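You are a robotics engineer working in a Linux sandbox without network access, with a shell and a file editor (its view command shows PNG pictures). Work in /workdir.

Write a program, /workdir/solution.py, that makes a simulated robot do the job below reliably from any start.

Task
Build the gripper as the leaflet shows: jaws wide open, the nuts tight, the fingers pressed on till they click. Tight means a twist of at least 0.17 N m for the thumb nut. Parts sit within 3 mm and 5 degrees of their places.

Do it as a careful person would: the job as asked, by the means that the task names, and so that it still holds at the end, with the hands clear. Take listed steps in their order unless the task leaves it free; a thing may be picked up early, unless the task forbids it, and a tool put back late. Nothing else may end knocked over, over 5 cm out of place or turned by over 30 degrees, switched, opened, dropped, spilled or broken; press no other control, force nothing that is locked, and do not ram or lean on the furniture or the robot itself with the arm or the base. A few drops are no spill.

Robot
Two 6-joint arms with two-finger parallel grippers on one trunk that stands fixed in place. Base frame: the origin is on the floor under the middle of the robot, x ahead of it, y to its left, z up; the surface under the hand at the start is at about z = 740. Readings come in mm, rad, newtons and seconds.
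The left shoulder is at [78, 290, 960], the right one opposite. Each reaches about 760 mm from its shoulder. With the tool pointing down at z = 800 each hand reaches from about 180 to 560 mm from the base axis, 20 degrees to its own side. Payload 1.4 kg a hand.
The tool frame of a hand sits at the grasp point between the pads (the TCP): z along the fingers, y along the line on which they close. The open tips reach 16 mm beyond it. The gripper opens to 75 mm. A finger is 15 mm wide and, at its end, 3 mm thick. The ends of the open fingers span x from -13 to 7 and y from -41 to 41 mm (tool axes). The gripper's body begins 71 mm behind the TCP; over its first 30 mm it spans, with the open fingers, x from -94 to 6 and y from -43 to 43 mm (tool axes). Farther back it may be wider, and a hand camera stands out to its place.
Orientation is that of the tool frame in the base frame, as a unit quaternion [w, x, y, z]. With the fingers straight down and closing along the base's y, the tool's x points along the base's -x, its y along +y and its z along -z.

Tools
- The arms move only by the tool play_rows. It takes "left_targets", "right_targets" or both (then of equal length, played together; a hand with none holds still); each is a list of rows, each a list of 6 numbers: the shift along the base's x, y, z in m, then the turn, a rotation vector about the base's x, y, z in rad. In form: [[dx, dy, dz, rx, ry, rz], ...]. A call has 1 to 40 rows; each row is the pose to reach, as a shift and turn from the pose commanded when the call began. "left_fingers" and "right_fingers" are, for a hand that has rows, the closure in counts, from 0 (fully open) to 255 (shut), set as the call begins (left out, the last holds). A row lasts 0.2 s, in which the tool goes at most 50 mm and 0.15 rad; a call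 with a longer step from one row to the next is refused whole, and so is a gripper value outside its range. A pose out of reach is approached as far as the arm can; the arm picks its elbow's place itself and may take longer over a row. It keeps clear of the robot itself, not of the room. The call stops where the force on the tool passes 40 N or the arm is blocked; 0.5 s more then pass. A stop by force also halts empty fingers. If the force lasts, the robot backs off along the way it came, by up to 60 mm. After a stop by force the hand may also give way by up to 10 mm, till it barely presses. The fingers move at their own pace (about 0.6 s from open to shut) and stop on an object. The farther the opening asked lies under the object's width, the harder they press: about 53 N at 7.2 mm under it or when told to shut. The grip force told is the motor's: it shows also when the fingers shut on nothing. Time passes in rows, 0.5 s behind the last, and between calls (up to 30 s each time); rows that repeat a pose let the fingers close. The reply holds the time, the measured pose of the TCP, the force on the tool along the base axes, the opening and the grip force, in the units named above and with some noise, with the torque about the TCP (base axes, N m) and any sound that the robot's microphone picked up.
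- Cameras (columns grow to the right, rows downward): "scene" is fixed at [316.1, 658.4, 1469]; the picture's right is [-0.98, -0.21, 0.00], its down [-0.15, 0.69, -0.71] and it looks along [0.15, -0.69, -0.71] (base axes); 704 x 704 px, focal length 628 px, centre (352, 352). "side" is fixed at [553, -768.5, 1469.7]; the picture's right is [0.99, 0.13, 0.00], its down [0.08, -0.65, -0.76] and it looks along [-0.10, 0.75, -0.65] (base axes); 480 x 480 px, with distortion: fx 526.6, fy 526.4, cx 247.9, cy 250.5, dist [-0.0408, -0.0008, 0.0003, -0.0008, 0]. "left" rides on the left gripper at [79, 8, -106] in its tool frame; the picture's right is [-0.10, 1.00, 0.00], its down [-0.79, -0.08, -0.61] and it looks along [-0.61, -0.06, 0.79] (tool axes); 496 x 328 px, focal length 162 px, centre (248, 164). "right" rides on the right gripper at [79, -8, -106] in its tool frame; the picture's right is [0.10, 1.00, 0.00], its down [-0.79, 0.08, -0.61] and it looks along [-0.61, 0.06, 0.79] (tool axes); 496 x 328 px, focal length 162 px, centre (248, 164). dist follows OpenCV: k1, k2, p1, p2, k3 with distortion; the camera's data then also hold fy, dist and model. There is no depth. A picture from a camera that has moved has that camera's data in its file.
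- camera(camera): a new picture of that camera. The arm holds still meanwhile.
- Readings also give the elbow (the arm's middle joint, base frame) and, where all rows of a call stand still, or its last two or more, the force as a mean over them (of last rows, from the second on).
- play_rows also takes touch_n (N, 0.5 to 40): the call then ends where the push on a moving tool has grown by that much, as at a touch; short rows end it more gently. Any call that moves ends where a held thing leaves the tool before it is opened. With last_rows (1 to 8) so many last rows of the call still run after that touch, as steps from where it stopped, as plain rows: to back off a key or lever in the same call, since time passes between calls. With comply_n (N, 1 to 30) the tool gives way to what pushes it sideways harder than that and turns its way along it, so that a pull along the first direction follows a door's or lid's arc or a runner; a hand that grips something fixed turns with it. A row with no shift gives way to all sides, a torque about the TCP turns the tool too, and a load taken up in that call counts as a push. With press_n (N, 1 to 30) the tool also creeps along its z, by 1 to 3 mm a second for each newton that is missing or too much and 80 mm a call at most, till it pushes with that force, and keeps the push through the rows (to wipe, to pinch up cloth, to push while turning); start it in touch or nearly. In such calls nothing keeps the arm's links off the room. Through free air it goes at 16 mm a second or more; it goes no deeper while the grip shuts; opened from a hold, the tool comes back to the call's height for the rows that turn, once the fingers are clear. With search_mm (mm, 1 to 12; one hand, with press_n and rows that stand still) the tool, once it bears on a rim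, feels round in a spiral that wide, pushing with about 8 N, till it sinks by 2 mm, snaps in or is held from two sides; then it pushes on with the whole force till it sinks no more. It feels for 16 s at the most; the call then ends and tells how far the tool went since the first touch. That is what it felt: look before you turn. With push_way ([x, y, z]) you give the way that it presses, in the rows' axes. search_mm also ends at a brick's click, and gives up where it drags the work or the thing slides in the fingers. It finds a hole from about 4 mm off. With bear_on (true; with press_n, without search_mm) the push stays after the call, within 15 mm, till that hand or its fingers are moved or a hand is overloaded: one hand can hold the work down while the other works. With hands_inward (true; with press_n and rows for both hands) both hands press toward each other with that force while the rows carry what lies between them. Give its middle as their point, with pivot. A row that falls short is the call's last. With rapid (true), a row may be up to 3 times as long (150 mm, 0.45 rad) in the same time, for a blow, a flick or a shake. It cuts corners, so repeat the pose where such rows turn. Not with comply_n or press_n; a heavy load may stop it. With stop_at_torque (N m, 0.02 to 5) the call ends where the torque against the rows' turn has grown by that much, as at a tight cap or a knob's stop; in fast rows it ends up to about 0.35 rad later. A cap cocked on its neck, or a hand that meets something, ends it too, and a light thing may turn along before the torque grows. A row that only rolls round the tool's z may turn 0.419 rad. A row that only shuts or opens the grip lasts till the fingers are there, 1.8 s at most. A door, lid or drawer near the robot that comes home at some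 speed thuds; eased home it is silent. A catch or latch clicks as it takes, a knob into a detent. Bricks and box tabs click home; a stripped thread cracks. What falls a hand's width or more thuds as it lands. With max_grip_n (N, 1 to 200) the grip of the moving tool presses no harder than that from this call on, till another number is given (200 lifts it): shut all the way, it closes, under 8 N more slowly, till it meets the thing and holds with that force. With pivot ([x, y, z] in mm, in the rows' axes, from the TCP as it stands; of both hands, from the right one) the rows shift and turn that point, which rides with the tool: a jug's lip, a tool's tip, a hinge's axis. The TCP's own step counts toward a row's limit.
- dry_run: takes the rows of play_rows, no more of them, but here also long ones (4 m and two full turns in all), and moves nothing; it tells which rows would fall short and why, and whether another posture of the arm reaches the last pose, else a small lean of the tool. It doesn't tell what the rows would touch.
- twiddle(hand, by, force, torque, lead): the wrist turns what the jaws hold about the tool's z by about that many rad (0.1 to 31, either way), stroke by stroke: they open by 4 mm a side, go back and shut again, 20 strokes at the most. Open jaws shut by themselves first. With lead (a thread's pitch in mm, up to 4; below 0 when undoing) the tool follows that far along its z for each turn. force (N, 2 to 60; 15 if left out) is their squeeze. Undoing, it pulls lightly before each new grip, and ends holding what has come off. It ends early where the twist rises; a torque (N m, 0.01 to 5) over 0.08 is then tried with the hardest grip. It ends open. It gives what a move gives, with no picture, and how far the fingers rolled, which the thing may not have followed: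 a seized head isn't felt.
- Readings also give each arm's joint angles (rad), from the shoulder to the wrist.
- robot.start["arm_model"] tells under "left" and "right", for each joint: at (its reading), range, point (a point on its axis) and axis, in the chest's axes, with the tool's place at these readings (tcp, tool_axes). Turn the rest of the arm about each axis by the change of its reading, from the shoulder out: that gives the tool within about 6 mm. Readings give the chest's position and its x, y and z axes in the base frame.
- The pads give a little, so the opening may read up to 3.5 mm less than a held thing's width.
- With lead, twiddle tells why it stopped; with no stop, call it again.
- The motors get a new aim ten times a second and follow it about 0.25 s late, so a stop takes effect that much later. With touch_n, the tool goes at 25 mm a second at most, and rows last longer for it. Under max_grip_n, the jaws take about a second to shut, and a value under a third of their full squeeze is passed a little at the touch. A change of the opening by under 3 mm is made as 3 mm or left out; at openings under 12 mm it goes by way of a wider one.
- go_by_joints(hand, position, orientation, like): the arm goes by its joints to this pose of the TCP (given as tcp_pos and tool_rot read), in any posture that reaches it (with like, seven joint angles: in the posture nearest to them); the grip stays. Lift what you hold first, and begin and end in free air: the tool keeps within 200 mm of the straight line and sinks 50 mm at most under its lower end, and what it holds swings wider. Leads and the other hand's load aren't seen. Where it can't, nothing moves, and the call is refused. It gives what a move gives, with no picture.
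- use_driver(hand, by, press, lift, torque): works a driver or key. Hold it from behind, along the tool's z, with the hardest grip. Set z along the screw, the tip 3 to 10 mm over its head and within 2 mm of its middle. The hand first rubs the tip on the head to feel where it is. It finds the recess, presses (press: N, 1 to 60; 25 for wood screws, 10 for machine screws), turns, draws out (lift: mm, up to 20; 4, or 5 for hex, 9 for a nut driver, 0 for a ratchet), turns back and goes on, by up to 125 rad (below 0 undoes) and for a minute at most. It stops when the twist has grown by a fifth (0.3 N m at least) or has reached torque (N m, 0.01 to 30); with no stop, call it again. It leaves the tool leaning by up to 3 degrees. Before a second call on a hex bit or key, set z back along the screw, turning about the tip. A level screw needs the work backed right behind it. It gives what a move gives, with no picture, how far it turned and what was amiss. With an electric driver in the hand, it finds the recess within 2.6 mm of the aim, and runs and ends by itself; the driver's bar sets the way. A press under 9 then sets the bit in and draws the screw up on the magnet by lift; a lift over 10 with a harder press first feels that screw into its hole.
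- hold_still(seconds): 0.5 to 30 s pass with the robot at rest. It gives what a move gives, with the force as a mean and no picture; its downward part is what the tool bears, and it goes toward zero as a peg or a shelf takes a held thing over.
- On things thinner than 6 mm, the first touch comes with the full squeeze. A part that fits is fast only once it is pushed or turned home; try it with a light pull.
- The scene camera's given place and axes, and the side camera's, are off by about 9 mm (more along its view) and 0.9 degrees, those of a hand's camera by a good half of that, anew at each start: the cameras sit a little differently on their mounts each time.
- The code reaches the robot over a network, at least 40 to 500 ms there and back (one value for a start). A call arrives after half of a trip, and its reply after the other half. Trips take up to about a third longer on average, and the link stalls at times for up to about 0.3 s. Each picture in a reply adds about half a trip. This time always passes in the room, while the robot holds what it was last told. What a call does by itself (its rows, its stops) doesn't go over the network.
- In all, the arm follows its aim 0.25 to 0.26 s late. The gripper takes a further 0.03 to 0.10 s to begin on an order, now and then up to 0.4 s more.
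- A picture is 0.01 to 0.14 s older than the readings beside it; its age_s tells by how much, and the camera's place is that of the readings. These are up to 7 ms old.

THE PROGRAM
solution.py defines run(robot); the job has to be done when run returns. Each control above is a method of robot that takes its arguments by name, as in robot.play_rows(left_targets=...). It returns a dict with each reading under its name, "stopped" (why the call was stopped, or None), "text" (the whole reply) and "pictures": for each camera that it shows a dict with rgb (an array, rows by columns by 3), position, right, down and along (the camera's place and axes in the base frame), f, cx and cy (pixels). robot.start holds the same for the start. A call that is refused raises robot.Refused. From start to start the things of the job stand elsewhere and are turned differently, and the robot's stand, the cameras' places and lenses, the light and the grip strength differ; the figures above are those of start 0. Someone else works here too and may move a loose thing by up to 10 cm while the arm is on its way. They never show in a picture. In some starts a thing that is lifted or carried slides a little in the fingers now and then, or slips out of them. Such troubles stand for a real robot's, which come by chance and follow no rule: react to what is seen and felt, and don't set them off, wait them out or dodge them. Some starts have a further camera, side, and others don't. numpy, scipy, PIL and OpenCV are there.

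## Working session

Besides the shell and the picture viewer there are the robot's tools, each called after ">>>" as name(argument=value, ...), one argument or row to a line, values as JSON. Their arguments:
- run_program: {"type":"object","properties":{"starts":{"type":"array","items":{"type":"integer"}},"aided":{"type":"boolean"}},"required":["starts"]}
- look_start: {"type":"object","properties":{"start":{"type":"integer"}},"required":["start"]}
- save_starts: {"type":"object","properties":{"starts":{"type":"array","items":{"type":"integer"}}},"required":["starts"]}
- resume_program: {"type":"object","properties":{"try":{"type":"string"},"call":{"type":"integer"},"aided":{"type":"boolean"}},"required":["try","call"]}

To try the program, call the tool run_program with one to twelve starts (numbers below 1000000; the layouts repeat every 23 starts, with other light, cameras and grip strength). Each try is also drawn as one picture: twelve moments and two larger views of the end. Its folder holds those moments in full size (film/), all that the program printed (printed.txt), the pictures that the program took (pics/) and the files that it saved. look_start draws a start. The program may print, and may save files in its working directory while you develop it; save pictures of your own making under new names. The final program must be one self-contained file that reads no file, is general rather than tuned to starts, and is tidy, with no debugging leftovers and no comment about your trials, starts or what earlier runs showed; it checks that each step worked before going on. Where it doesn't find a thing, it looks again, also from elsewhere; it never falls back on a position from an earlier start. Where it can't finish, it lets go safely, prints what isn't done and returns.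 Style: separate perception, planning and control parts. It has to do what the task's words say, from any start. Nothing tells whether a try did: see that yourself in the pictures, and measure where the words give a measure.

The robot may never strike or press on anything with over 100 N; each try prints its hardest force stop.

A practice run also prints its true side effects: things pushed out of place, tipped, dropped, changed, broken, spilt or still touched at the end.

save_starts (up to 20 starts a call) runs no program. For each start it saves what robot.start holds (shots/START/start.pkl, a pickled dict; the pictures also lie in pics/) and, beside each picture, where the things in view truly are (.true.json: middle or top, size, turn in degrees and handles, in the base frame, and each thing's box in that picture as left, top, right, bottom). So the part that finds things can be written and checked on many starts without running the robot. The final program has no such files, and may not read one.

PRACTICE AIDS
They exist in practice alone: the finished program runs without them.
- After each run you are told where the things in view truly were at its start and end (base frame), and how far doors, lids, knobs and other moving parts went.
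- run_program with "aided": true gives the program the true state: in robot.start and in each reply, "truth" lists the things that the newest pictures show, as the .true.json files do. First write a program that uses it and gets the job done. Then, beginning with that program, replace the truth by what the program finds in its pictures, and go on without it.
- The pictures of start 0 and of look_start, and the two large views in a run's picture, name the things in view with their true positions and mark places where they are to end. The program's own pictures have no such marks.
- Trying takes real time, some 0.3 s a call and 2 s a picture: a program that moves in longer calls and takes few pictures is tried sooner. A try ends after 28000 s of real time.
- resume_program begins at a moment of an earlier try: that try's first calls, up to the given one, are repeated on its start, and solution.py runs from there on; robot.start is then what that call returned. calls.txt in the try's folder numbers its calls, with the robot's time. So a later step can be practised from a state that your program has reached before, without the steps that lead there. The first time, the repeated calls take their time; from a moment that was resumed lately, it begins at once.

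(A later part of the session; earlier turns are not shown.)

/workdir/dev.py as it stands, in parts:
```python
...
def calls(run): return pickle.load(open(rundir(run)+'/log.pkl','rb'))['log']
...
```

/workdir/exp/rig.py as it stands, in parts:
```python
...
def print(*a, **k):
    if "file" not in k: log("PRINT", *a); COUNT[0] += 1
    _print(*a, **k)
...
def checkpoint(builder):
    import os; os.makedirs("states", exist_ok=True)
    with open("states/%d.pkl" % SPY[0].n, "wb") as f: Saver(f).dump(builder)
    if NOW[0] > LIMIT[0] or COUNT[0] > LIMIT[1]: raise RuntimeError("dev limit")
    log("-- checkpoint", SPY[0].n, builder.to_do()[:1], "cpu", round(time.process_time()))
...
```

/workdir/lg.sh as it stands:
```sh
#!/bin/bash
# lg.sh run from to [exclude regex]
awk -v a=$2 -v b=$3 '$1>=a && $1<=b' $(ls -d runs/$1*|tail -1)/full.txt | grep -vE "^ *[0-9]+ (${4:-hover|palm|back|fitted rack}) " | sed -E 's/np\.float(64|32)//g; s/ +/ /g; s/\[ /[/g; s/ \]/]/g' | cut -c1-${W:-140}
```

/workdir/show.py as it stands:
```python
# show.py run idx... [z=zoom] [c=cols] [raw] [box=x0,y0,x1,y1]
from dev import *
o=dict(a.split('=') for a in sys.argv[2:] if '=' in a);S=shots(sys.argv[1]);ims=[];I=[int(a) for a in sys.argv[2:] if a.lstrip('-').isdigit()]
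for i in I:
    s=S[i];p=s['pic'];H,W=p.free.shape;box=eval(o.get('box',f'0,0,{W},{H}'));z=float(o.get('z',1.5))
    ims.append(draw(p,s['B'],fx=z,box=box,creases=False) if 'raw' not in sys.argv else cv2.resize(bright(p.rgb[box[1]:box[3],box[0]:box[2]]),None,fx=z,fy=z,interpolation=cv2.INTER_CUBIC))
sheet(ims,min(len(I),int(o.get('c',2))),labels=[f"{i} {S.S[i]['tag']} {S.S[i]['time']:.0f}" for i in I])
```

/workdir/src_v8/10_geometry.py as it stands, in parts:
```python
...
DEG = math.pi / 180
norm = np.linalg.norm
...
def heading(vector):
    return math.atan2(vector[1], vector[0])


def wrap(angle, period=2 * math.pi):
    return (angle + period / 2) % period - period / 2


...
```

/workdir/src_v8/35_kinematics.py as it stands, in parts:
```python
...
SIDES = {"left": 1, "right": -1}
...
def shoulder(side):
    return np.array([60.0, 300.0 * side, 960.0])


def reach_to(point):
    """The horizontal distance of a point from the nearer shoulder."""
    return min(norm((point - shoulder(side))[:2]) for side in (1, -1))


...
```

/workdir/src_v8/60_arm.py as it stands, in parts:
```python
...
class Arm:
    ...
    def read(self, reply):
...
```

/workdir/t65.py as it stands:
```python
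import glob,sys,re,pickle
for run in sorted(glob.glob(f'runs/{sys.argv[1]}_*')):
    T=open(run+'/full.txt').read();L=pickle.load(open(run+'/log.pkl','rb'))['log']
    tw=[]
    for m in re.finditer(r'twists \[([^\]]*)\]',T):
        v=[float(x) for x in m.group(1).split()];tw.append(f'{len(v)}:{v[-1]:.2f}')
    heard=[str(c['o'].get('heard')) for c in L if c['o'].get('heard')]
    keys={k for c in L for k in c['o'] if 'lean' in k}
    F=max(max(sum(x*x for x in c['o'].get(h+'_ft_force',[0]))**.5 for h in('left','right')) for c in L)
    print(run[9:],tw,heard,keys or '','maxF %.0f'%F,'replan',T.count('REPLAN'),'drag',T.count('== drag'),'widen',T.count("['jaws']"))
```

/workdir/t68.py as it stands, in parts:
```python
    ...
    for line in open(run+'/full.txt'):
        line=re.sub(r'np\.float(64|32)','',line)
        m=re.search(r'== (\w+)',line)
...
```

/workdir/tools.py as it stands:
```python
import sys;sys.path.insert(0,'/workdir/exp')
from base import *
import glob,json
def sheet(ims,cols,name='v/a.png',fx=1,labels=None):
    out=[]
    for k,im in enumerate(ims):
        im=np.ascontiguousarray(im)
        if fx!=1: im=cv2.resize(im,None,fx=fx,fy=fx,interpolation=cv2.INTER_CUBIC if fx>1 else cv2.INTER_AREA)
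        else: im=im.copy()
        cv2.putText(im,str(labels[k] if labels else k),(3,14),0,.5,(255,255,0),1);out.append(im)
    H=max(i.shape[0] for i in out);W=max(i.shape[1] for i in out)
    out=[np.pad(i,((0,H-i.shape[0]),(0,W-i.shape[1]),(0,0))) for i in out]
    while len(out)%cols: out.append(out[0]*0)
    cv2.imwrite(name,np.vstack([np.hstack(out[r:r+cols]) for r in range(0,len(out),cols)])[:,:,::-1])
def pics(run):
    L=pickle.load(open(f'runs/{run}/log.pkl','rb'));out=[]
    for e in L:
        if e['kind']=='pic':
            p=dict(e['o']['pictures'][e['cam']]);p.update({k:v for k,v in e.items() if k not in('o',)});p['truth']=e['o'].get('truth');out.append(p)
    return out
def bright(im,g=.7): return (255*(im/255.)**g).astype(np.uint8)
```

View /workdir/runs/028_start121/film.png

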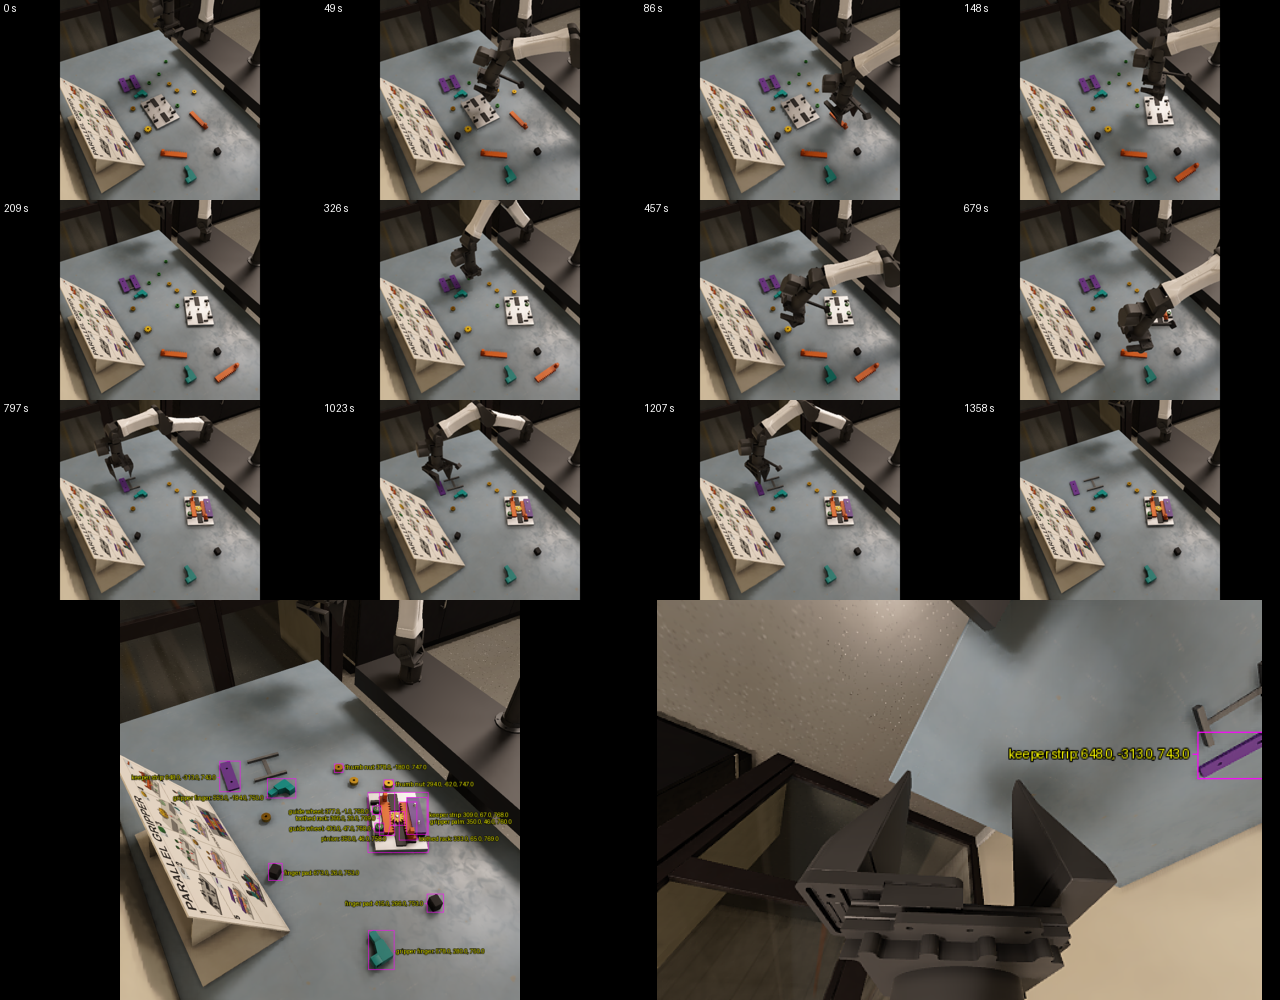

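```bash
cd /workdir && W=150 ./lg.sh 028_start121 790 1270 "palm|back|fitted rack|rack|pic|missed|found|--" | awk 'NR<=48 || NR>100' | head -75
```

```text
 797 hover [1.2 0.3 -1.3 -0.1 -0.2 0.1]
 797 part keeper 0.92 199 0.69 [5.7 0.7 0.7 0.5 -0.1 -0.5]
 800 landed [-1.1 -0.4 -5.5] [-0.6 -1. 5.5] [1.6 -0.6 1.4]
 804 landed [-1.5 0.2 -3.8] [-0.1 -1.5 3.8] [2. -0.3 1.6]
 807 landed [-1. 1.1 -1.5] [1. -1.2 1.6] [2.7 -0.2 3.8]
 808 closed 0.0 31
 808 TROUBLE 
 808 PRINT Trouble with the keeper: the jaws did not shut on the keeper as they should
 818 inventory {'wheel': 0, 'pinion': 0, 'rack': 0, 'keeper': 1, 'nut': 4, 'finger': 2, 'pad': 2} 0
 818 == drag keeper right [605.8 -310.3 743.] [27.1 -23.7 0.]
 833 hover [0.8 -0.5 1.9 0.2 -0.2 -0.2]
 833 part keeper 0.92 128 0.94 [-0.4 1.7 -4.2 -0.1 0.2 -0.3]
 845 hover [-0.98 0.51 -0.5 0.17 0.2 -0.04]
 847 hook [-0.4 -0.4 -3.5 0.1 -0.1 0.] [-0.9 0. 1.8]
 850 dragged [-28.6 9.9 -4.2 0.5 6.3 -0.1] [-7.6 2.8 5.3]
 854 hover [-3.9 -0.6 -10. 0.2 1. -0.1]
 854 REPLAN
 854 == drag keeper right [610.2 -296.5 743.] [33.7 12.5 0.]
 873 hover [1.3 -0.4 2.8 -0.1 -0.2 0.2]
 873 part keeper 0.86 144 0.85 [-4.1 -14.6 -2.3 -0. 0. -0.4]
 879 hover [1.2 0.6 2.9 -0. -0.3 0.2]
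 882 hook [-0.3 0.7 -3.7 -0.1 0. 0.] [-1. -0.2 2.]
 884 dragged [-29.4 10.5 -3.8 1.5 6.5 -0.2] [-8.5 1.2 5.2]
 889 hover [-1.1 -1.1 -4.2 0.1 0.2 -0.1]
 889 part keeper 0.81 201 0.75 [-26.3 11.2 -1.8 -0.2 -0.1 0.2]
 889 == drag keeper right [608.3 -310.9 743.] [33.6 -13. 0.]
 907 hover [-2.5 0.9 -1.6 -0.1 0.5 -0.1]
 907 part keeper 0.79 132 0.86 [-2.4 0.2 -3.4 -0. 0.1 -0.]
 915 hover [1.8 -0.5 1.8 0. -0.3 -0.1]
 918 hook [-2.5 -0.2 -4.6 -0.1 0.5 -0.2] [-2.8 0. 4.4]
 921 dragged [-24.8 17.6 -5.5 2.7 5.6 1.9] [-7. 2.8 3.2]
 925 hover [-0.8 -0.2 -1.2 -0.2 0.1 0.1]
 925 part keeper 0.97 144 0.98 [-21.2 21.1 -4.9 -0.1 0.2 -0.]
 925 == drag keeper right [607.8 -309.7 743.] [27.2 -23.6 0.]
 938 hover [1.2 0.7 2.6 -0.1 -0.3 0.]
 938 part keeper 0.92 128 0.98 [-1.2 0.5 -4.4 0. 0.1 -0.1]
 944 hover [0.2 -0.3 1.6 0.1 -0.1 0.1]
 947 hook [-2. 0.1 -4.5 -0.3 0.5 -0.1] [-1.4 -1.3 4.8]
 950 dragged [-26.3 19. -5.7 2.7 5.8 1.9] [-8.1 3.2 4.6]
 954 hover [1.6 -0.4 3.7 -0.3 -0.5 0.1]
 954 part keeper 0.97 145 0.98 [-21.8 20. -4.7 -0.1 0.1 0.2]
 954 == drag keeper right [607.9 -309.4 743.] [27.2 -23.6 0.]
 972 hover [-0.44 -0.12 -0.3 -0. 0.28 -0.23]
 972 part keeper 0.94 130 0.92 [-1.3 0.3 -4.4 -0. 0.1 -0.]
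 978 hover [0.22 0.01 0.63 -0.02 -0.19 -0.23]
 981 hook [-0.5 0.3 -4.4 -0.1 0. -0.] [-0.5 -1. 2.7]
 983 dragged [-25.2 19.1 -5.7 3. 5.4 2.] [-6.4 3.5 3.8]
 988 hover [0.4 -0.41 -0.98 -0.03 -0.01 0.06]
1214 hover [-1. 0. -1.4 -0.1 0.3 0.1]
1217 hook [3.7 -0.2 -0.8 -0.1 -0.6 -0.3] [-0.5 -0.6 2.]
1220 dragged [-3.4 4.5 -1.5 0.5 0.3 0.5] [-4.1 0.7 2.8]
1224 hover [-0.68 -0.08 -0.18 -0.04 0.15 -0.18]
1224 part keeper 0.9 163 0.96 [-0.1 3.4 -4.2 -0. 0.1 0.4]
1224 TROUBLE 
1224 PRINT Trouble with the keeper: the keeper cannot be reached
1245 leaflet 0.72 [713.3 -68.6 740. 0. 0. 1.]
1245 inventory {'wheel': 0, 'pinion': 0, 'rack': 0, 'keeper': 1, 'nut': 4, 'finger': 2, 'pad': 2} 0
1245 == drag keeper right [640.3 -315.5 752.] [-66. 1.8 0.]
1262 hover [-0.5 0.7 -2.6 0.2 0.2 0.1]
1262 part keeper 0.96 137 0.97 [-4. -13.5 -12.1 -0.2 -0.1 0.1]
1262 REPLAN
1262 TROUBLE 
1262 PRINT Trouble with the keeper: the keeper cannot be reached
```

```bash
cd /workdir && python3 show.py 028_start121 85 86 87 88 z=1.3 c=2
```

```text
(no output)
```

View /workdir/v/a.png

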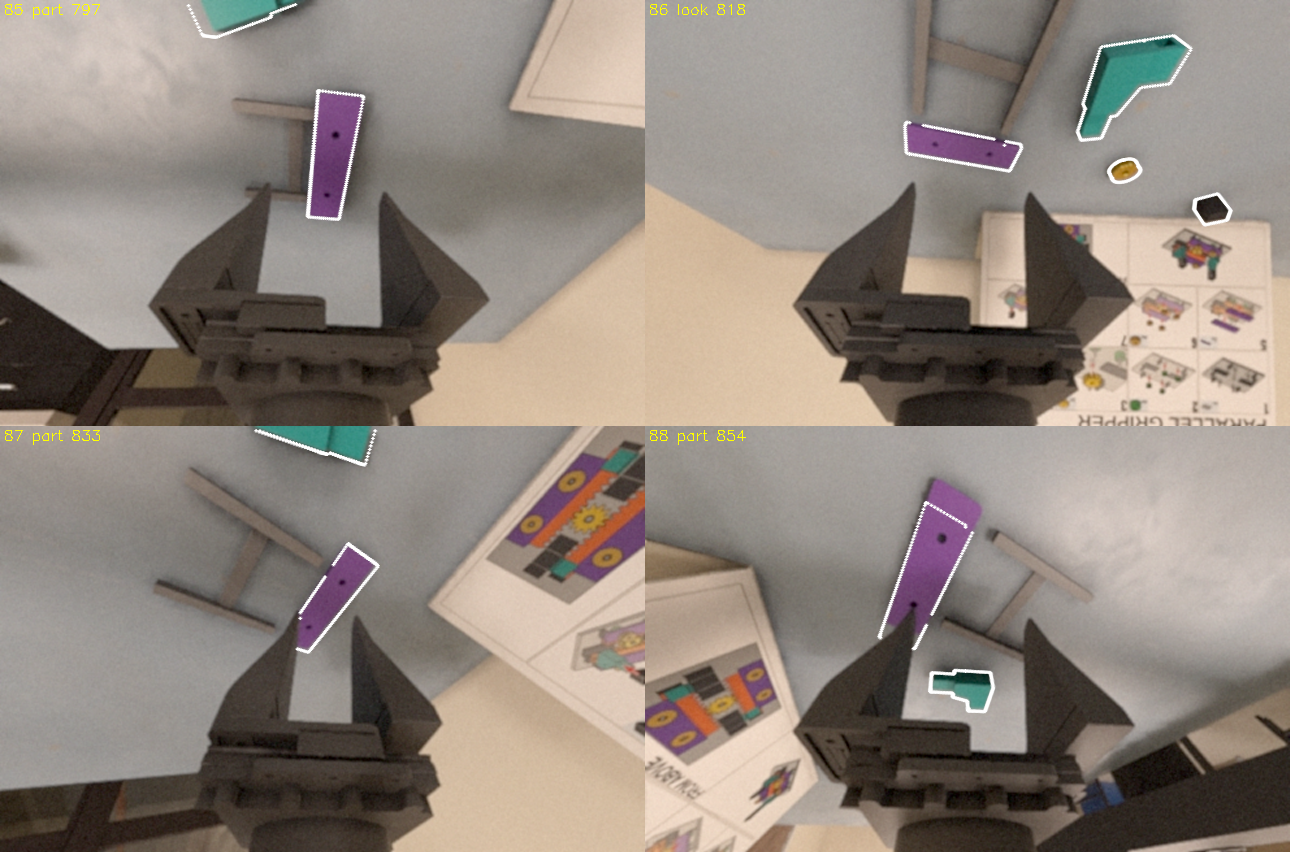

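```bash
cd /workdir && W=150 ./lg.sh 027_start107 0 2420 "palm|back|fitted rack|pic|missed|--|leaflet|arch|TROUBLE|hover" | head -64
```

```text
1969 call 5 play_rows {'heard': 'thud'}
1983 fitted finger 0.19 53 0.19 0.58 [0. -0.13 0.04 0.03 0.02 0.06]
1987 landed [2. -2.2 14.2] [-2.7 -1. -14.2] [0.1 -1.5 9.8]
1990 landed [2.5 -0.6 14.1] [-2.3 0.5 -14.1] [0. -0.9 9.9]
1992 landed [2.5 -0.8 14.] [-2.4 0.4 -14.] [-1.7 -0.2 11.]
1995 landed [2.1 -0. 13.8] [-1.7 0.9 -13.8] [0.9 -2.4 13.3]
1995 PRINT Trouble with the jaws: the jaws did not get around the finger
2011 fitted finger 0.16 57 0.23 0.52 [0.03 0.65 -0.2 -0.15 0.03 0.09]
2014 landed [2.7 -0.3 14.3] [-2.5 0.9 -14.3] [1.9 -1.6 9.6]
2017 landed [2.5 -0.2 14.1] [-2.3 0.9 -14.1] [1.3 -2. 10.2]
2020 landed [2. -0.8 14.] [-2.1 0.2 -14.] [0.8 -2. 11.5]
2023 landed [1. -1.7 13.9] [-1.6 -1.1 -13.9] [1. -2.4 13.4]
2023 PRINT Trouble with the jaws: the jaws did not get around the finger
2038 fitted pad 0.29 84 1.0 0.11 [-0.7 0.28 -0.15 -0.03 -0.06 0.03]
2038 PRINT Trouble with the jaws: the pad is not at its place
2044 perched pad 0.78 45 0.0 [0.19 0.74 0.64]
2044 found pad 2 [361.9 130.5 827.] 0
2044 inventory {'wheel': 0, 'pinion': 0, 'rack': 0, 'keeper': 0, 'nut': 0, 'finger': 0, 'pad': 1} 0
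2044 == pad left 2.99 tilt [18, 35] 20 [356.6 121.4 818.1] [410. 215. 740.]
2054 REPLAN
2100 perched pad 0.87 42 0.0 [-0.43 0.9 -0.11]
2100 found pad 2 [364.5 184.3 817.3] 0
2100 inventory {'wheel': 0, 'pinion': 0, 'rack': 0, 'keeper': 0, 'nut': 0, 'finger': 0, 'pad': 1} 0
2100 == pad left 6.69 tilt [31, 25] 20 [353.1 191.9 818.8] [386.2 -164.5 752.]
2109 REPLAN
2113 found finger 2 [354.1 -49.2 750.] 0
2113 perched pad 0.93 54 0.0 [-0.05 1. 0.07]
2113 found pad 2 [385.4 102.4 797.1] 0
2113 inventory {'wheel': 0, 'pinion': 0, 'rack': 0, 'keeper': 0, 'nut': 0, 'finger': 1, 'pad': 1} 0
2113 == pad left 4.04 tilt [5, 0] 20 [373.2 108.7 796.2] [396.5 217.4 752.]
2135 part pad 0.78 76 0.0 [-6.2 24.6 -6.4 1.6 -1.4 -2.4]
2135 REPLAN
2135 == drag pad left [379. 126.5 790.9] [-30.7 -18.8 0.]
2147 REPLAN
2170 perched pad 0.7 30 0.0 [-0.34 -0.16 0.93]
2170 found pad 0 [370.2 184.2 820.8] 0
2170 inventory {'wheel': 0, 'pinion': 0, 'rack': 0, 'keeper': 0, 'nut': 0, 'finger': 0, 'pad': 1} 0
2170 == pad left 0.63 tilt [14, 10] 24 [369.9 179. 808.1] [440. 305. 740.]
2181 REPLAN
2201 perched pad 0.93 82 0.0 [0.87 0.45 0.23]
2201 found pad 1 [568.7 408.3 752.1] 0
2201 inventory {'wheel': 0, 'pinion': 0, 'rack': 0, 'keeper': 0, 'nut': 0, 'finger': 0, 'pad': 1} 0
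2201 PRINT Trouble with the pad: the pad cannot be reached
2234 perched pad 0.81 64 0.0 [-0.42 0.91 0.01]
2234 found pad 2 [366.4 188. 824.1] 0
2234 inventory {'wheel': 0, 'pinion': 0, 'rack': 0, 'keeper': 0, 'nut': 0, 'finger': 0, 'pad': 1} 0
2234 == pad left 5.45 tilt [25, 5] 20 [354.6 194.9 824.] [396.5 217.4 752.]
2244 part pad 0.76 94 0.0 [-10. -1. -7.8 8.4 5.1 0.5]
2248 landed [-0.2 1. -1.3] [0.4 1.2 1.1] [-0.2 -0.4 1.]
2250 closed 0.0 20
2250 PRINT Trouble with the pad: the jaws did not shut on the pad as they should
2256 found finger 3 [327.3 -44.4 761.] 0
2256 perched pad 0.93 82 0.0 [0.78 0.62 -0.04]
2256 found pad 1 [655. 137.8 749.6] 0
2256 inventory {'wheel': 0, 'pinion': 0, 'rack': 0, 'keeper': 0, 'nut': 0, 'finger': 1, 'pad': 1} 0
2256 PRINT Trouble with the pad: the pad cannot be reached
2301 perched pad 0.87 54 0.0 [-0.43 0.9 -0.02]
2301 found pad 2 [365.2 189.4 823.3] 0
2301 inventory {'wheel': 0, 'pinion': 0, 'rack': 0, 'keeper': 0, 'nut': 0, 'finger': 0, 'pad': 1} 0
2301 == pad left 11.4 tilt [45, 40] 20 [353.4 196.4 823.6] [386.2 -164.5 752.]
2310 found finger 1 [367.3 -113.4 750.] 0
2310 found pad 0 [440.8 8.3 753.8] 1
2310 REPLAN
2310 == pad right 0.1 tilt [5, 5] 24 [440.8 8.3 740.] [317.2 53.1 810.2]
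```

```bash
cd /workdir && for r in 116 117 118 119 120 122 123 124 125 126 130; do echo "$r: $(grep -c "checkpoint.*jaws" runs/028_start$r/full.txt) jaws, $(grep -c "checkpoint.*racks" runs/028_start$r/full.txt) racks, $(grep -c "checkpoint.*last" runs/028_start$r/full.txt) looks;" $(grep " rack [01]" runs/028_start$r/full.txt | tail -6 | awk '{print $3":"$5}'); done; grep -h "last look \[" runs/028_*/full.txt | python3 -c "
import sys
v=[]
for l in sys.stdin:
    v+=[(max(s or [9]),len(s),k) for k,s in eval(l[l.index('['):])]
v.sort();print(v[:5], sum(x[1]==0 for x in v))"; python3 t65.py 028 | cut -c1-200
```

```text
116: 4 jaws, 0 racks, 3 looks; 0.73:8.45 0.9:9.51 0.74:8.44 0.86:9.64 0.77:8.57 0.73:9.44
117: 0 jaws, 0 racks, 1 looks; 0.72:9.1 0.7:9.97 0.85:9.33 0.72:9.79 0.87:9.63 0.72:9.65
118: 0 jaws, 0 racks, 1 looks; 0.89:8.83 0.86:9.72 0.94:8.94 0.89:10.02 0.87:9.18 0.81:9.46
119: 1 jaws, 0 racks, 1 looks; 0.76:9.62 0.86:9.4 0.8:9.64 0.82:9.25 0.8:9.5 0.94:8.83
120: 0 jaws, 0 racks, 1 looks; 0.83:9.5 0.87:9.41 0.77:9.24 0.85:10.01 0.89:9.1 0.85:9.63
122: 0 jaws, 1 racks, 1 looks; 0.79:9.62 0.67:8.81 0.78:10.09 0.78:9.14 0.72:9.66 0.83:8.69
123: 0 jaws, 0 racks, 1 looks; 0.81:8.56 0.8:9.31 0.71:8.06 0.88:9.4 0.75:8.58 0.87:9.35
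124: 0 jaws, 2 racks, 1 looks; 0.83:9.48 0.71:9.41 0.94:9.54 0.64:9.02 0.81:9.44 0.6:9.86
125: 0 jaws, 0 racks, 1 looks; 0.74:8.92 0.87:9.63 0.83:9.59 0.78:9.47 0.91:9.6 0.83:9.24
126: 0 jaws, 0 racks, 1 looks; 0.95:9.55 0.79:9.17 0.82:10.04 0.81:8.76 0.93:9.59 0.92:9.26
130: 0 jaws, 0 racks, 1 looks; 0.85:8.37 0.88:8.82 0.77:8.81 0.76:8.62 0.82:8.71 0.78:8.34
[(0.949999988079071, 3, 'nut'), (0.949999988079071, 3, 'nut'), (0.9599999785423279, 2, 'nut'), (0.9599999785423279, 2, 'nut'), (0.9599999785423279, 2, 'nut')] 0
start116 ['4:0.36', '4:0.40', '3:0.33', '4:0.34'] ['snap', 'snap']  maxF 31 replan 0 drag 1 widen 4
start117 ['3:0.40', '3:0.28', '3:0.33', '3:0.42'] ['snap', 'snap']  maxF 28 replan 2 drag 1 widen 0
start118 ['2:0.34', '3:0.34', '3:0.34', '3:0.33'] ['snap', 'snap']  maxF 30 replan 1 drag 2 widen 0
start119 ['3:0.30', '3:0.33', '3:0.29', '2:0.33'] ['snap', 'snap']  maxF 21 replan 1 drag 2 widen 1
start120 ['3:0.36', '3:0.39', '3:0.30', '3:0.34'] ['snap', 'snap']  maxF 24 replan 1 drag 0 widen 0
start121 [] []  maxF 11 replan 15 drag 15 widen 0
start122 ['5:0.34', '3:0.33', '3:0.32', '3:0.36'] ['snap', 'snap']  maxF 33 replan 3 drag 0 widen 0
start123 ['3:0.40', '3:0.42', '3:0.34', '4:0.41'] ['snap', 'snap']  maxF 29 replan 1 drag 0 widen 0
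start124 ['4:0.34', '5:0.32', '3:0.32', '3:0.32'] ['snap', 'snap']  maxF 20 replan 2 drag 1 widen 0
start125 ['4:0.38', '3:0.35', '2:0.30', '3:0.33'] ['snap', 'snap']  maxF 21 replan 0 drag 0 widen 0
start126 ['3:0.35', '3:0.35', '3:0.35', '3:0.34'] ['snap', 'snap']  maxF 28 replan 5 drag 0 widen 0
start130 ['3:0.35', '3:0.34', '3:0.30', '3:0.34'] ['snap', 'snap']  maxF 33 replan 0 drag 0 widen 0
```

```bash
cd /workdir && cat > t72.py <<'E'
from dev import *
import re
for run in sorted(glob.glob('/workdir/runs/02[2358]_*')):
    L=calls(run)
    for i,c in enumerate(L):
        s=c['o'].get('stopped') or ''
        if 'left the tool' in s:
            h='left' if '(left' in s else 'right'
            j=i
            while j>0 and not (L[j]['kw'].get(h+'_fingers')==255): j-=1
            kind=[m.group(2) for m in re.finditer(r'^ *(\d+) == (\w+)',open(run+'/full.txt').read(),flags=re.M) if int(m.group(1))<=c['o']['time_s']-1][-1]
            p,q=np.array(L[j]['o'][h+'_tcp_pos']),np.array(c['o'][h+'_tcp_pos'])
            print(run[-12:],kind,'calls after grip',i-j,'dt %.1f'%(c['o']['time_s']-L[j]['o']['time_s']),'moved',np.round(q-p),c['o'].get('heard'))
E
python3 t72.py; W=150 ./lg.sh 028_start126 700 1000 "palm|back|fitted rack|pic|missed|--|leaflet|arch|TROUBLE|hover|rack|load|found" | grep -A45 "== keeper" | head -60
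```

```text
/022_start72 finger calls after grip 1 dt 1.8 moved [ 1. -1. 53.] None
/022_start79 palm calls after grip 3 dt 5.6 moved [-72. -86.  80.] None
/022_start79 nut calls after grip 6 dt 17.2 moved [13. -8. 70.] None
/022_start84 rack calls after grip 1 dt 1.6 moved [ 1.  1. 54.] None
/022_start85 finger calls after grip 2 dt 2.4 moved [ 4.  3. 61.] None
023_start101 rack calls after grip 2 dt 4.5 moved [-30.  -6.  78.] None
023_start101 nut calls after grip 2 dt 6.5 moved [ 35. 155.  74.] None
/023_start92 finger calls after grip 2 dt 3.5 moved [ -7. -15.  52.] None
/023_start94 rack calls after grip 2 dt 1.7 moved [ 1. -0. 53.] None
025_start107 rack calls after grip 2 dt 3.0 moved [28. 57. 69.] None
025_start107 nut calls after grip 1 dt 1.5 moved [ 3. -0. 53.] None
025_start107 pad calls after grip 1 dt 1.6 moved [ 2. -0. 52.] None
025_start108 palm calls after grip 2 dt 3.1 moved [ 8. -2. 81.] None
025_start114 rack calls after grip 2 dt 4.4 moved [ 34. -54.  96.] None
025_start114 nut calls after grip 2 dt 3.0 moved [-3. -1. 56.] None
025_start115 palm calls after grip 2 dt 3.1 moved [ 20. -10. 102.] None
025_start115 nut calls after grip 2 dt 4.7 moved [-56. -47.  78.] None
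028_start117 nut calls after grip 2 dt 2.2 moved [ 0. -0. 52.] None
028_start122 finger calls after grip 2 dt 7.3 moved [-156.   21.  105.] None
028_start126 keeper calls after grip 1 dt 1.8 moved [ 0. -1. 53.] None
028_start126 nut calls after grip 1 dt 1.9 moved [ 1. -1. 54.] None
028_start130 finger calls after grip 2 dt 7.1 moved [-146.  190.  109.] None
```

```bash
cd /workdir && grep -E " rack |pic|fitted" runs/027_start107/full.txt | head -24 | cut -c1-100; python3 show.py 027_start107 0 2 3 4 z=1.3 c=2
```

```text
1983 fitted finger 0.19 53 0.19 0.58 [ 0.   -0.13  0.04  0.03  0.02  0.06]
2011 fitted finger 0.16 57 0.23 0.52 [ 0.03  0.65 -0.2  -0.15  0.03  0.09]
2038 fitted pad 0.29 84 1.0 0.11 [-0.7   0.28 -0.15 -0.03 -0.06  0.03]
2044 pic 0 look
2054 pic 1 part
2063 pic 2 look
2068 pic 3 look
2074 pic 4 look
2084 pic 5 look
2090 pic 6 look
2096 pic 7 look
2100 pic 8 look
2109 pic 9 part
2113 pic 10 look
2135 pic 11 part
2147 pic 12 part
2153 pic 13 look
2159 pic 14 look
2164 pic 15 look
2170 pic 16 look
2181 pic 17 part
2185 pic 18 look
2194 pic 19 look
2201 pic 20 look
```

View /workdir/v/a.png

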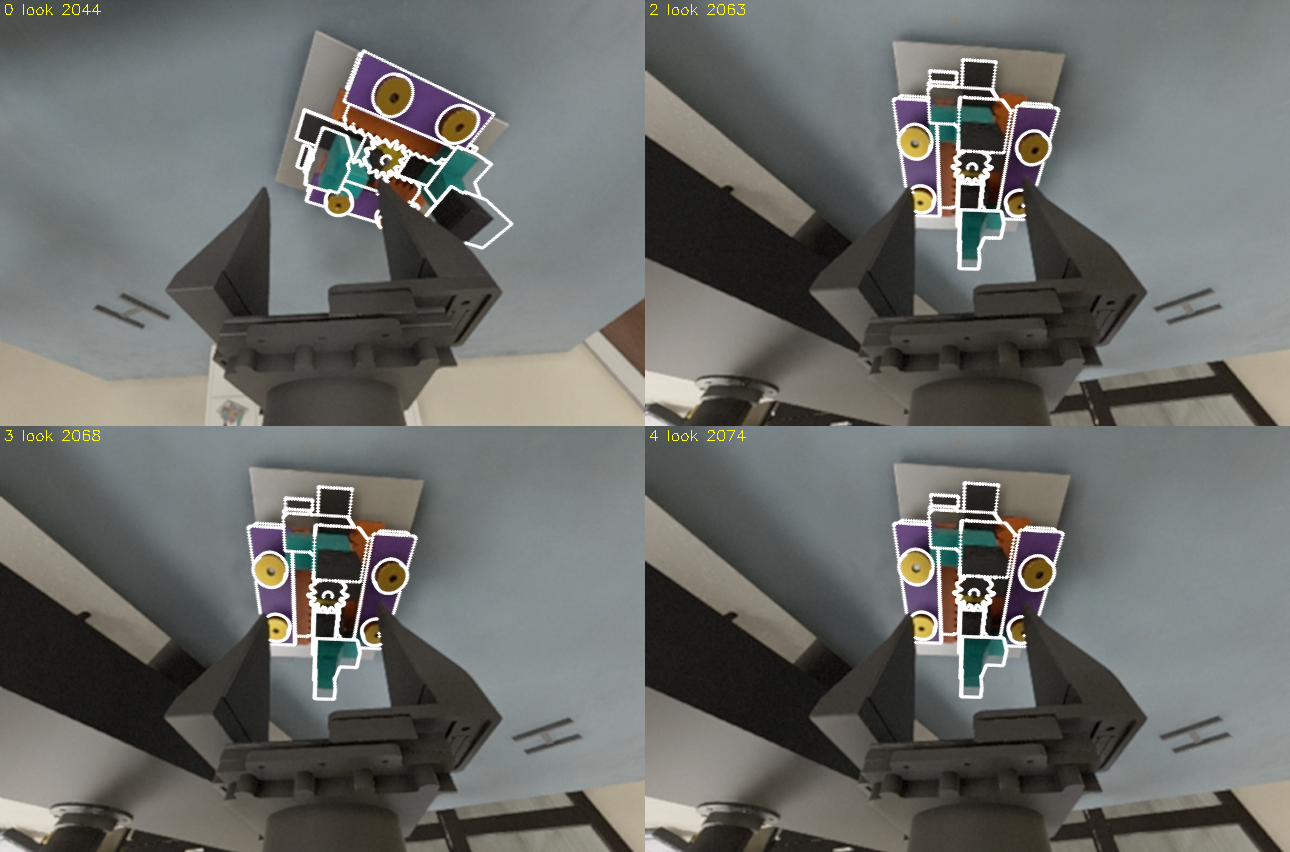

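```bash
cd /workdir && cat src/45_detect.py; sed -n '/class Terrain/,$p' src/20_shape.py
```

```text
# ======================================================================================
# Perception, part 2: finding things in a picture without knowing where they are.
# ======================================================================================

TABLE_EDGE, FARTHEST = 165.0, 800.0  # the least x of a part, and its greatest distance from a shoulder
COARSEST = 2.4  # mm per pixel
# The colour by which each kind of part is spotted, and the other materials that can pass for a colour.
COLOURS = {kind: "yellow" if kind == "nut" else SHAPES[kind].material for kind in COUNTS}
LOOK_ALIKES = {"yellow": ("brass",), "orange": ("brass",), "dark": ("gripper", "steel")}


def paint(picture, bodies, corner=(0, 0), size=None):
    """An image of the bodies' materials (0 elsewhere), drawn from the lowest solid to the highest."""
    image = np.zeros(picture.free.shape if size is None else size[::-1], np.uint8)
    solids = [(apply(frame, corners), material) for shape, frame in bodies for corners, material in shape.solids
              if apply(inverse(picture.camera) @ frame, corners)[:, 2].max() > 0]
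    for corners, material in sorted(solids, key=lambda solid: solid[0][:, 2].max()):
        pixels = np.clip(picture.project(corners) - corner, -2000, 2000)
        cv2.fillConvexPoly(image, cv2.convexHull(np.rint(16 * pixels).astype(np.int32)), int(material), cv2.LINE_8, 4)
    return image


def crop(image, corner, size):
    return cv2.warpAffine(image, np.float32([[1, 0, -corner[0]], [0, 1, -corner[1]]]), tuple(int(n) for n in size), flags=cv2.INTER_NEAREST)


def slide(picture, open_area, bodies, frame, reach):
    """Slide the bodies over the table, by at most `reach` pixels, to where their colours are. Gives score and pose."""
    placed = [(shape, frame @ offset) for shape, offset in bodies]
    pixels = np.concatenate([picture.project(apply(at, shape.corners)) for shape, at in placed])
    corner = np.floor(pixels.min(0)).astype(int)
    size = np.ceil(pixels.max(0)).astype(int) - corner + 1
    if size.max() > 600:
        return -np.inf, frame
    labels = paint(picture, placed, corner, tuple(size))
    window, score = (corner - reach, size + 2 * reach), 0
    for material in np.unique(labels[labels > MATERIAL["steel"]]):
        if material == MATERIAL["plate"]:
            votes = -0.5 * crop(picture.likeness("dark"), *window)
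        else:
            votes = 2 * crop(picture.likeness(MATERIALS[material]), *window) - 1
        score = score + cv2.matchTemplate(votes * crop(open_area, *window), np.float32(labels == material), cv2.TM_CCORR)
    _, best, _, place = cv2.minMaxLoc(score)
    middle = apply(placed[0][1], placed[0][0].middle)
    moved = picture.on_plane(picture.project(middle) + place - reach, middle[2])
    return best, shifted(frame, moved - middle)


def blobs(picture, material, open_area, smallest, largest):
    """Patches of a material on the table, with an area between two bounds in square mm: (place, pixels, radius)."""
    mask = np.uint8(picture.likeness(material) * open_area > 0.5)
    count, labels, stats, centres = cv2.connectedComponentsWithStats(mask)
    found = []
    for index in 1 + np.flatnonzero(stats[1:, cv2.CC_STAT_AREA] >= 12):
        place = picture.on_plane(centres[index], TABLE_Z + 10)
        depth = apply(inverse(picture.camera), place)[2]
        area = stats[index, cv2.CC_STAT_AREA] * (depth / picture.f) ** 2
        if smallest < area < largest and depth < COARSEST * picture.f and place[0] > TABLE_EDGE and reach_to(place) < FARTHEST:
            found.append((place, stats[index, cv2.CC_STAT_AREA], int(stats[index, 2:4].max() / 2)))
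    return sorted(found, key=lambda blob: -blob[1])


def on_table(frame, shift, height, tilt, turn):
    """Covariance, in the frame's own axes, of a thing that lies on the table."""
    axes = np.kron(np.eye(2), frame[:3, :3].T)
    return axes @ spread((shift, shift, height), (tilt, tilt, turn)) @ axes.T


def stands_on_table(picture, bodies):
    """Whether the table, and not the leaflet with its drawings of the same parts, is seen around the bodies."""
    mask = np.uint8(paint(picture, bodies) > 0)
    ring = (grown(mask, 5) > grown(mask, 2)) & (picture.free > 0)
    return ring.any() and np.mean(picture.likeness("table")[ring]) > 0.45


def headings(period):
    return np.arange(0, period - 0.01, (15 if period > 1 else 7.5) * DEG) if period else [0]


def match_lying(picture, open_area, known, kinds, blob, habit):
    """The kind and the fit of the part that explains a blob best; `habit` favours the rests in which the kit is laid out."""
    (place, pixels, radius), guesses, fits = blob, [], []
    for kind in kinds:
        for index, (lying, period) in enumerate(RESTS[kind]):
            slid = [slide(picture, open_area, [(SHAPES[kind], np.eye(4))], pose((*place[:2], 0), rot_z(turn)) @ lying, radius)
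                    for turn in headings(period)]
            guesses += [(score, kind, index, frame) for score, frame in sorted(slid, key=lambda guess: -guess[0])[:2]]
    guesses.sort(key=lambda guess: -guess[0])
    for score, kind, index, frame in guesses[:6]:
        if score > max(0.2 * pixels, 0.6 * guesses[0][0]):
            doubt = on_table(frame, 6, 2.5, 0.7, 8 if RESTS[kind][index][1] else 0.01)
            fit = fit_pose(picture, [(SHAPES[kind], np.eye(4))], frame, doubt, known, reaches=(4, 3, 2))
            fits.append((fit.agreement + 0.3 * score / guesses[0][0] + habit[kind] * (index in USUAL_RESTS.get(kind, (0,))), kind, fit))
    return max(fits, key=lambda entry: entry[0])[1:] if fits else (None, None)


def find_parts(picture, known, kinds, habit):
    """The parts that the picture shows on the table besides the `known` bodies: a list of (kind, fit)."""
    found = []
    open_area = np.float32(grown(paint(picture, known + picture.hand), 2) == 0)
    for colour in dict.fromkeys(COLOURS[kind] for kind in kinds):
        tried = []
        while patches := [blob for blob in blobs(picture, colour, open_area, 130, 2600 if colour == "dark" else 9000)
                          if all(norm(blob[0] - place) > 4 for place in tried)]:
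            tried.append(patches[0][0])
            kind, fit = match_lying(picture, open_area, known, [kind for kind in kinds if COLOURS[kind] == colour], patches[0], habit)
            if fit and fit.good(0.75 if colour == "dark" else 0.55):
                body = [(SHAPES[kind], fit.pose)]
                if look_at(picture, *body[0], ())[0] > 0.7 and stands_on_table(picture, body):
                    found.append((kind, fit))
                    open_area *= grown(paint(picture, body), 2) == 0
    return found


def rivals(kind, frame, any_way_up):
    """Poses in which a lying part has much the same outline: a rack some teeth along, a pad turned or on another face."""
    if kind == "rack":
        return [frame @ pose((teeth * TOOTH_PITCH, 0, 0)) for teeth in (-2, -1, 1, 2)]
    if kind == "pad":
        spot, turn = apply(frame, SHAPES[kind].middle) * (1, 1, 0), heading(frame[:, np.abs(frame[2, :2]).argmin()])
        return [pose(spot, rot_z(turn + more)) @ lying for lying, _ in RESTS[kind][:3 if any_way_up else 1] for more in (0, HALF / 2)]
    return []


def settle_way_up(picture, fit, others):
    """A nut's outline is much the same either way up, but only the upright one has an evenly lit top."""
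    shape, eye = SHAPES["nut"], picture.camera[:3, 3]
    top = apply(fit.pose, shape.middle) + UP * shape.middle[2]
    spots = np.array([top + radius * turn[:3, 0] for radius in (5.2, 6.4, 7.6, 8.8) for turn in turns(24)])
    spots = spots[(cast_rays(others + picture.hand, eye, spots - eye, 1.0)[0] > 1) & picture.usable(picture.project(spots))]
    if len(spots) < 60:
        return fit
    unevenness = np.log(lookup(picture.rgb, picture.project(spots)[None])[0].sum(1) + 1).std()
    log("uneven", unevenness, fit.pose[2, 2])
    if (unevenness < 0.1) == (fit.pose[2, 2] > 0):
        return fit
    turned = fit.pose @ flipped("nut")
    other = fit_pose(picture, [(shape, np.eye(4))], turned, on_table(turned, 3, 2, 0.5, 0.01), others, search=6, reaches=(4, 3, 2), tries=2)
    return other if other.good() else fit


def find_slid(picture, body, pads, poor, compact):
    """Search for a held body that may have slid down or swung between the `pads`; `poor` is its fit where it was expected."""
    downwards, shift = np.r_[pads[2, :3] * (1, 0, 1), 0, 0, 0], 2 if compact else 5
    doubt = spread((shift, 0.25, shift), (0.3, 3 if compact else 7, 0.3)) + 8 ** 2 * np.outer(downwards, downwards)
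    best = poor
    for swing in sorted(range(-105, 106, 15), key=abs) if poor.agreement < 0.5 else [0]:
        fit = fit_pose(picture, body, pads @ pose(rotation=rot_y(swing * DEG)), doubt, search=12 if compact else 24, reaches=(5, 3, 2), tries=3, blur=0.4)
        if fit.good(best.agreement + 0.05, 0.7 * poor.samples):
            best = fit
        if best.good(0.8):
            break
    return best


def perches(kind, terrain, eye, place):
    """Poses, level or leaning, in which a part could be borne by what lies on the line of sight to a place."""
    shape, leans = SHAPES[kind], [np.eye(3)] + [rot_exp(0.45 * turn[:3, 0]) for turn in turns(6)]
    heights = TABLE_Z + np.arange(100, -1, -2.0)
    frames = np.array([pose(eye + (place - eye) * (z - eye[2]) / (place[2] - eye[2])) for z in heights])
    for (lying, period), lean in itertools.product(RESTS[kind], leans):
        for turn in headings(period):
            frames[:, :3, :3] = lean @ rot_z(turn) @ lying[:3, :3]
            free = terrain.clearance(frames, shape.edges[::3, :3] - shape.middle, 0) > -3
            for frame in frames[:-1][free[:-1] & ~free[1:]][-2:]:
                yield frame @ pose(-shape.middle)


def find_perched(picture, known, kind, barred):
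    """Search for a part that lies on or against the `known` bodies, away from the `barred` places."""
    shape, colour, terrain, fits = SHAPES[kind], COLOURS[kind], Terrain(known), []
    alike = np.isin(paint(picture, known), [MATERIAL[name] for name in (colour, *LOOK_ALIKES.get(colour, ()))])
    open_area = np.float32(grown(np.uint8(alike) + paint(picture, picture.hand), 2) == 0)
    for place, pixels, radius in blobs(picture, colour, open_area, 100, 14000)[:4]:
        guesses = [slide(picture, open_area, [(shape, np.eye(4))], frame, radius) for frame in perches(kind, terrain, picture.camera[:3, 3], place)]
        for score, frame in sorted(guesses, key=lambda guess: -guess[0])[:10]:
            if score > 0.2 * pixels:
                fit = fit_pose(picture, [(shape, np.eye(4))], frame, on_table(frame, 5, 5, 12, 8), known, reaches=(5, 4, 3, 2, 2))
                share, likeness = look_at(picture, shape, fit.pose, known)
                afloat = abs(terrain.clearance(fit.pose[None], shape.edges[:, :3], 0)[0])
                if fit.good(0.7, 20) and share > 0.5 and likeness > 0.45 and all(gap(fit.pose, at) > 20 for at in barred):
                    fits.append((fit.agreement + 0.3 * score / pixels + 0.2 * fit.detail - afloat / 60, fit))
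    return max(fits, key=lambda entry: entry[0])[1] if fits else None


def find_leaflet(picture):
    """The pose of the middle of the leaflet's lower edge, which has paper just behind it and none before it; None if there is no such edge."""
    cell, best = 3, (0.25, None)
    grid = np.stack(np.meshgrid(np.arange(550, 860, cell), np.arange(-600, 600, cell), [0], indexing="ij"), -1)[:, :, 0]
    for turn in np.arange(-8, 9) * DEG:
        places = apply(pose(TABLE_Z * UP, rot_z(turn)), grid)
        pixels = picture.project(places)
        paper = lookup(picture.likeness("paper"), pixels) * picture.usable(pixels)
        score = cv2.blur(paper[3:] - paper[:-3], (int(LEAFLET_WIDTH / cell), 3), borderType=cv2.BORDER_CONSTANT)
        row, column = np.unravel_index(score.argmax(), score.shape)
        if score[row, column] > best[0]:
            best = score[row, column], pose(places[row + 1, column], rot_z(turn))
    log("leaflet", best[0], None if best[1] is None else untwist(best[1]) * (1, 1, 1, 57, 57, 57))
    return best[1]


def find_palm(picture, assembly, others=(), near=None):
    """Search for the palm with the parts that are on it, near a pose or anywhere."""
    open_area = np.float32(grown(paint(picture, picture.hand), 2) == 0)
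    if near is None:
        places = [place for place, _, _ in blobs(picture, "dark", open_area, 500, 3500)]
        seeds = [pose((*place[:2], TABLE_Z), rot_z(turn * DEG)) @ pose((-52, 0, 0)) for place in places for turn in range(0, 360, 12)]
        reach, doubt = 15, (3, 1)
    else:
        seeds = [raised(near, height) @ pose(rotation=rot_z(turn * DEG)) for turn in range(-42, 43, 6) for height in (-10, 10)]
        reach, doubt = 130, (12, 3.5)
    guesses = []
    for seed in seeds:
        pixels = int(min(100, reach * picture.f / norm(seed[:3, 3] - picture.camera[:3, 3])))
        guesses.append(slide(picture, open_area, assembly, seed, pixels))
    guesses.sort(key=lambda guess: -guess[0])
    fits = [fit_pose(picture, assembly, frame, on_table(frame, 10, *doubt, 6), others, search=8, reaches=(8, 6, 4, 3, 2)) for _, frame in guesses[:6]]
    return max(fits, key=lambda fit: fit.agreement * (fit.samples > 60), default=Fit(np.eye(4), None))


class Terrain:
    """A map of the heights of some bodies over the table, one cell a millimetre."""

    ORIGIN, SIZE = np.array([0.0, -800.0]), (1000, 1600)

    def __init__(self, bodies):
        heights = np.zeros(self.SIZE, np.uint16)
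        for corners in sorted((apply(frame, corners) for shape, frame in bodies for corners, _ in shape.solids), key=lambda c: c[:, 2].max()):
            cells = np.rint(16 * (corners[:, :2] - self.ORIGIN)[:, ::-1]).astype(np.int32)
            cv2.fillConvexPoly(heights, cv2.convexHull(cells), int(max(2 * (corners[:, 2].max() - TABLE_Z), 0)), cv2.LINE_8, 4)
        self._grown = {0: heights}

    def room(self, places):
        """The distance from each place on the table to the nearest body."""
        cells = np.rint(places - self.ORIGIN).astype(int)
        return cv2.distanceTransform(np.uint8(self._grown[0] == 0), cv2.DIST_L2, 5)[cells[:, 0], cells[:, 1]]

    def clearance(self, tools, points, margin):
        """For each tool pose: the least height of the points over what lies within `margin` of them."""
        if margin not in self._grown:
            self._grown[margin] = grown(self._grown[0], margin)
        places = (tools[:, :3].astype(np.float32) @ np.c_[points, np.ones(len(points))].T.astype(np.float32))
        x, y = (np.clip(places[:, i] - self.ORIGIN[i] + 0.5, 0, self.SIZE[i] - 1).astype(int) for i in (0, 1))
        return (places[:, 2] - TABLE_Z - 0.5 * self._grown[margin][x, y]).min(1)
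```

```bash
cd /workdir && cat > t73.py <<'E'
from dev import *
import re
rows=[]
for run in sorted(glob.glob('/workdir/runs/02[2358]_*')):
    T=re.sub(r'np\.float(64|32)','',open(run+'/full.txt').read())
    for m in re.finditer(r'== drag (\w+) (\w+) \[([^\]]*)\] \[([^\]]*)\]((?:(?!==).)*)',T,flags=re.S):
        v=lambda s:np.array([float(x) for x in s.split()])
        mid,sh=v(m.group(3)),v(m.group(4));d=re.search(r'dragged \[([^\]]*)\] \[([^\]]*)\]',m.group(5))
        if not d: continue
        sw=wrap(heading(sh)-heading(shoulder(SIDES[m.group(2)])-mid))/DEG
        after=re.search(r'dragged.*?part \w+ \S+ \S+ \S+ \[([^\]]*)\]',m.group(5),flags=re.S)
        rows.append((abs(round(sw)),m.group(1),round(norm(sh)),round(reach_to(mid)),'lag',round(-v(d.group(1))[:3]@sh/norm(sh)),'Fz',v(d.group(2))[2],'part short by',after and round(-v(after.group(1))[:3]@sh/norm(sh)),run[-9:]))
rows.sort()
for r in rows[:12:2]+rows[12:-30:5]+rows[-30:]: print(*r)
print(len(rows))
E
python3 t73.py
```

```text
0 finger 36 560 lag -7 Fz -1.0 part short by None 3_start97
0 finger 66 602 lag 3 Fz 0.5 part short by -5 2_start72
0 finger 66 617 lag 1 Fz 0.3 part short by -10 3_start96
0 finger 66 661 lag 0 Fz 1.1 part short by -11 _start118
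0 finger 66 671 lag 1 Fz 1.2 part short by -11 5_start95
0 keeper 36 539 lag 0 Fz -0.1 part short by -4 2_start83
0 keeper 36 541 lag 4 Fz 0.8 part short by -5 _start113
0 keeper 66 576 lag -3 Fz -0.2 part short by -18 _start116
0 keeper 66 579 lag -2 Fz 0.4 part short by -10 3_start93
0 keeper 66 586 lag 0 Fz 0.9 part short by -9 _start119
0 keeper 66 589 lag 1 Fz 0.2 part short by -7 3_start96
0 keeper 66 601 lag 0 Fz 1.4 part short by -22 2_start85
0 keeper 66 601 lag 4 Fz 1.7 part short by -7 _start108
0 keeper 66 603 lag 1 Fz 0.4 part short by -10 _start104
0 keeper 66 605 lag -1 Fz 0.3 part short by -14 2_start83
0 keeper 66 606 lag -3 Fz 0.5 part short by -15 _start106
0 keeper 66 626 lag 1 Fz -0.1 part short by -11 3_start94
0 keeper 66 627 lag 1 Fz 0.7 part short by -10 _start117
0 nut 66 642 lag -7 Fz 0.0 part short by -19 _start114
0 nut 66 715 lag -7 Fz -1.2 part short by 48 _start101
0 nut 66 717 lag -2 Fz 0.4 part short by -22 _start124
0 nut 66 723 lag 4 Fz 0.5 part short by -5 _start104
0 nut 66 737 lag -5 Fz -0.6 part short by 38 _start104
20 nut 66 706 lag -2 Fz 0.4 part short by -20 _start101
20 wheel 66 709 lag 0 Fz 1.2 part short by -14 _start105
140 keeper 36 546 lag 28 Fz 5.3 part short by None _start121
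140 keeper 36 548 lag 31 Fz 4.4 part short by 29 _start121
140 keeper 36 548 lag 32 Fz 3.8 part short by 29 _start121
140 keeper 36 548 lag 32 Fz 4.6 part short by 30 _start121
140 keeper 36 554 lag 29 Fz 5.1 part short by 27 _start121
140 keeper 36 555 lag 6 Fz 2.8 part short by 2 _start121
160 keeper 36 548 lag 16 Fz 1.9 part short by 12 _start121
160 keeper 36 548 lag 29 Fz 3.2 part short by 27 _start121
160 keeper 36 550 lag 24 Fz 5.2 part short by 21 _start121
160 keeper 36 551 lag 28 Fz 4.1 part short by 25 _start121
160 keeper 36 552 lag 24 Fz 5.8 part short by 22 _start121
160 keeper 36 552 lag 31 Fz 5.6 part short by None _start121
46
```

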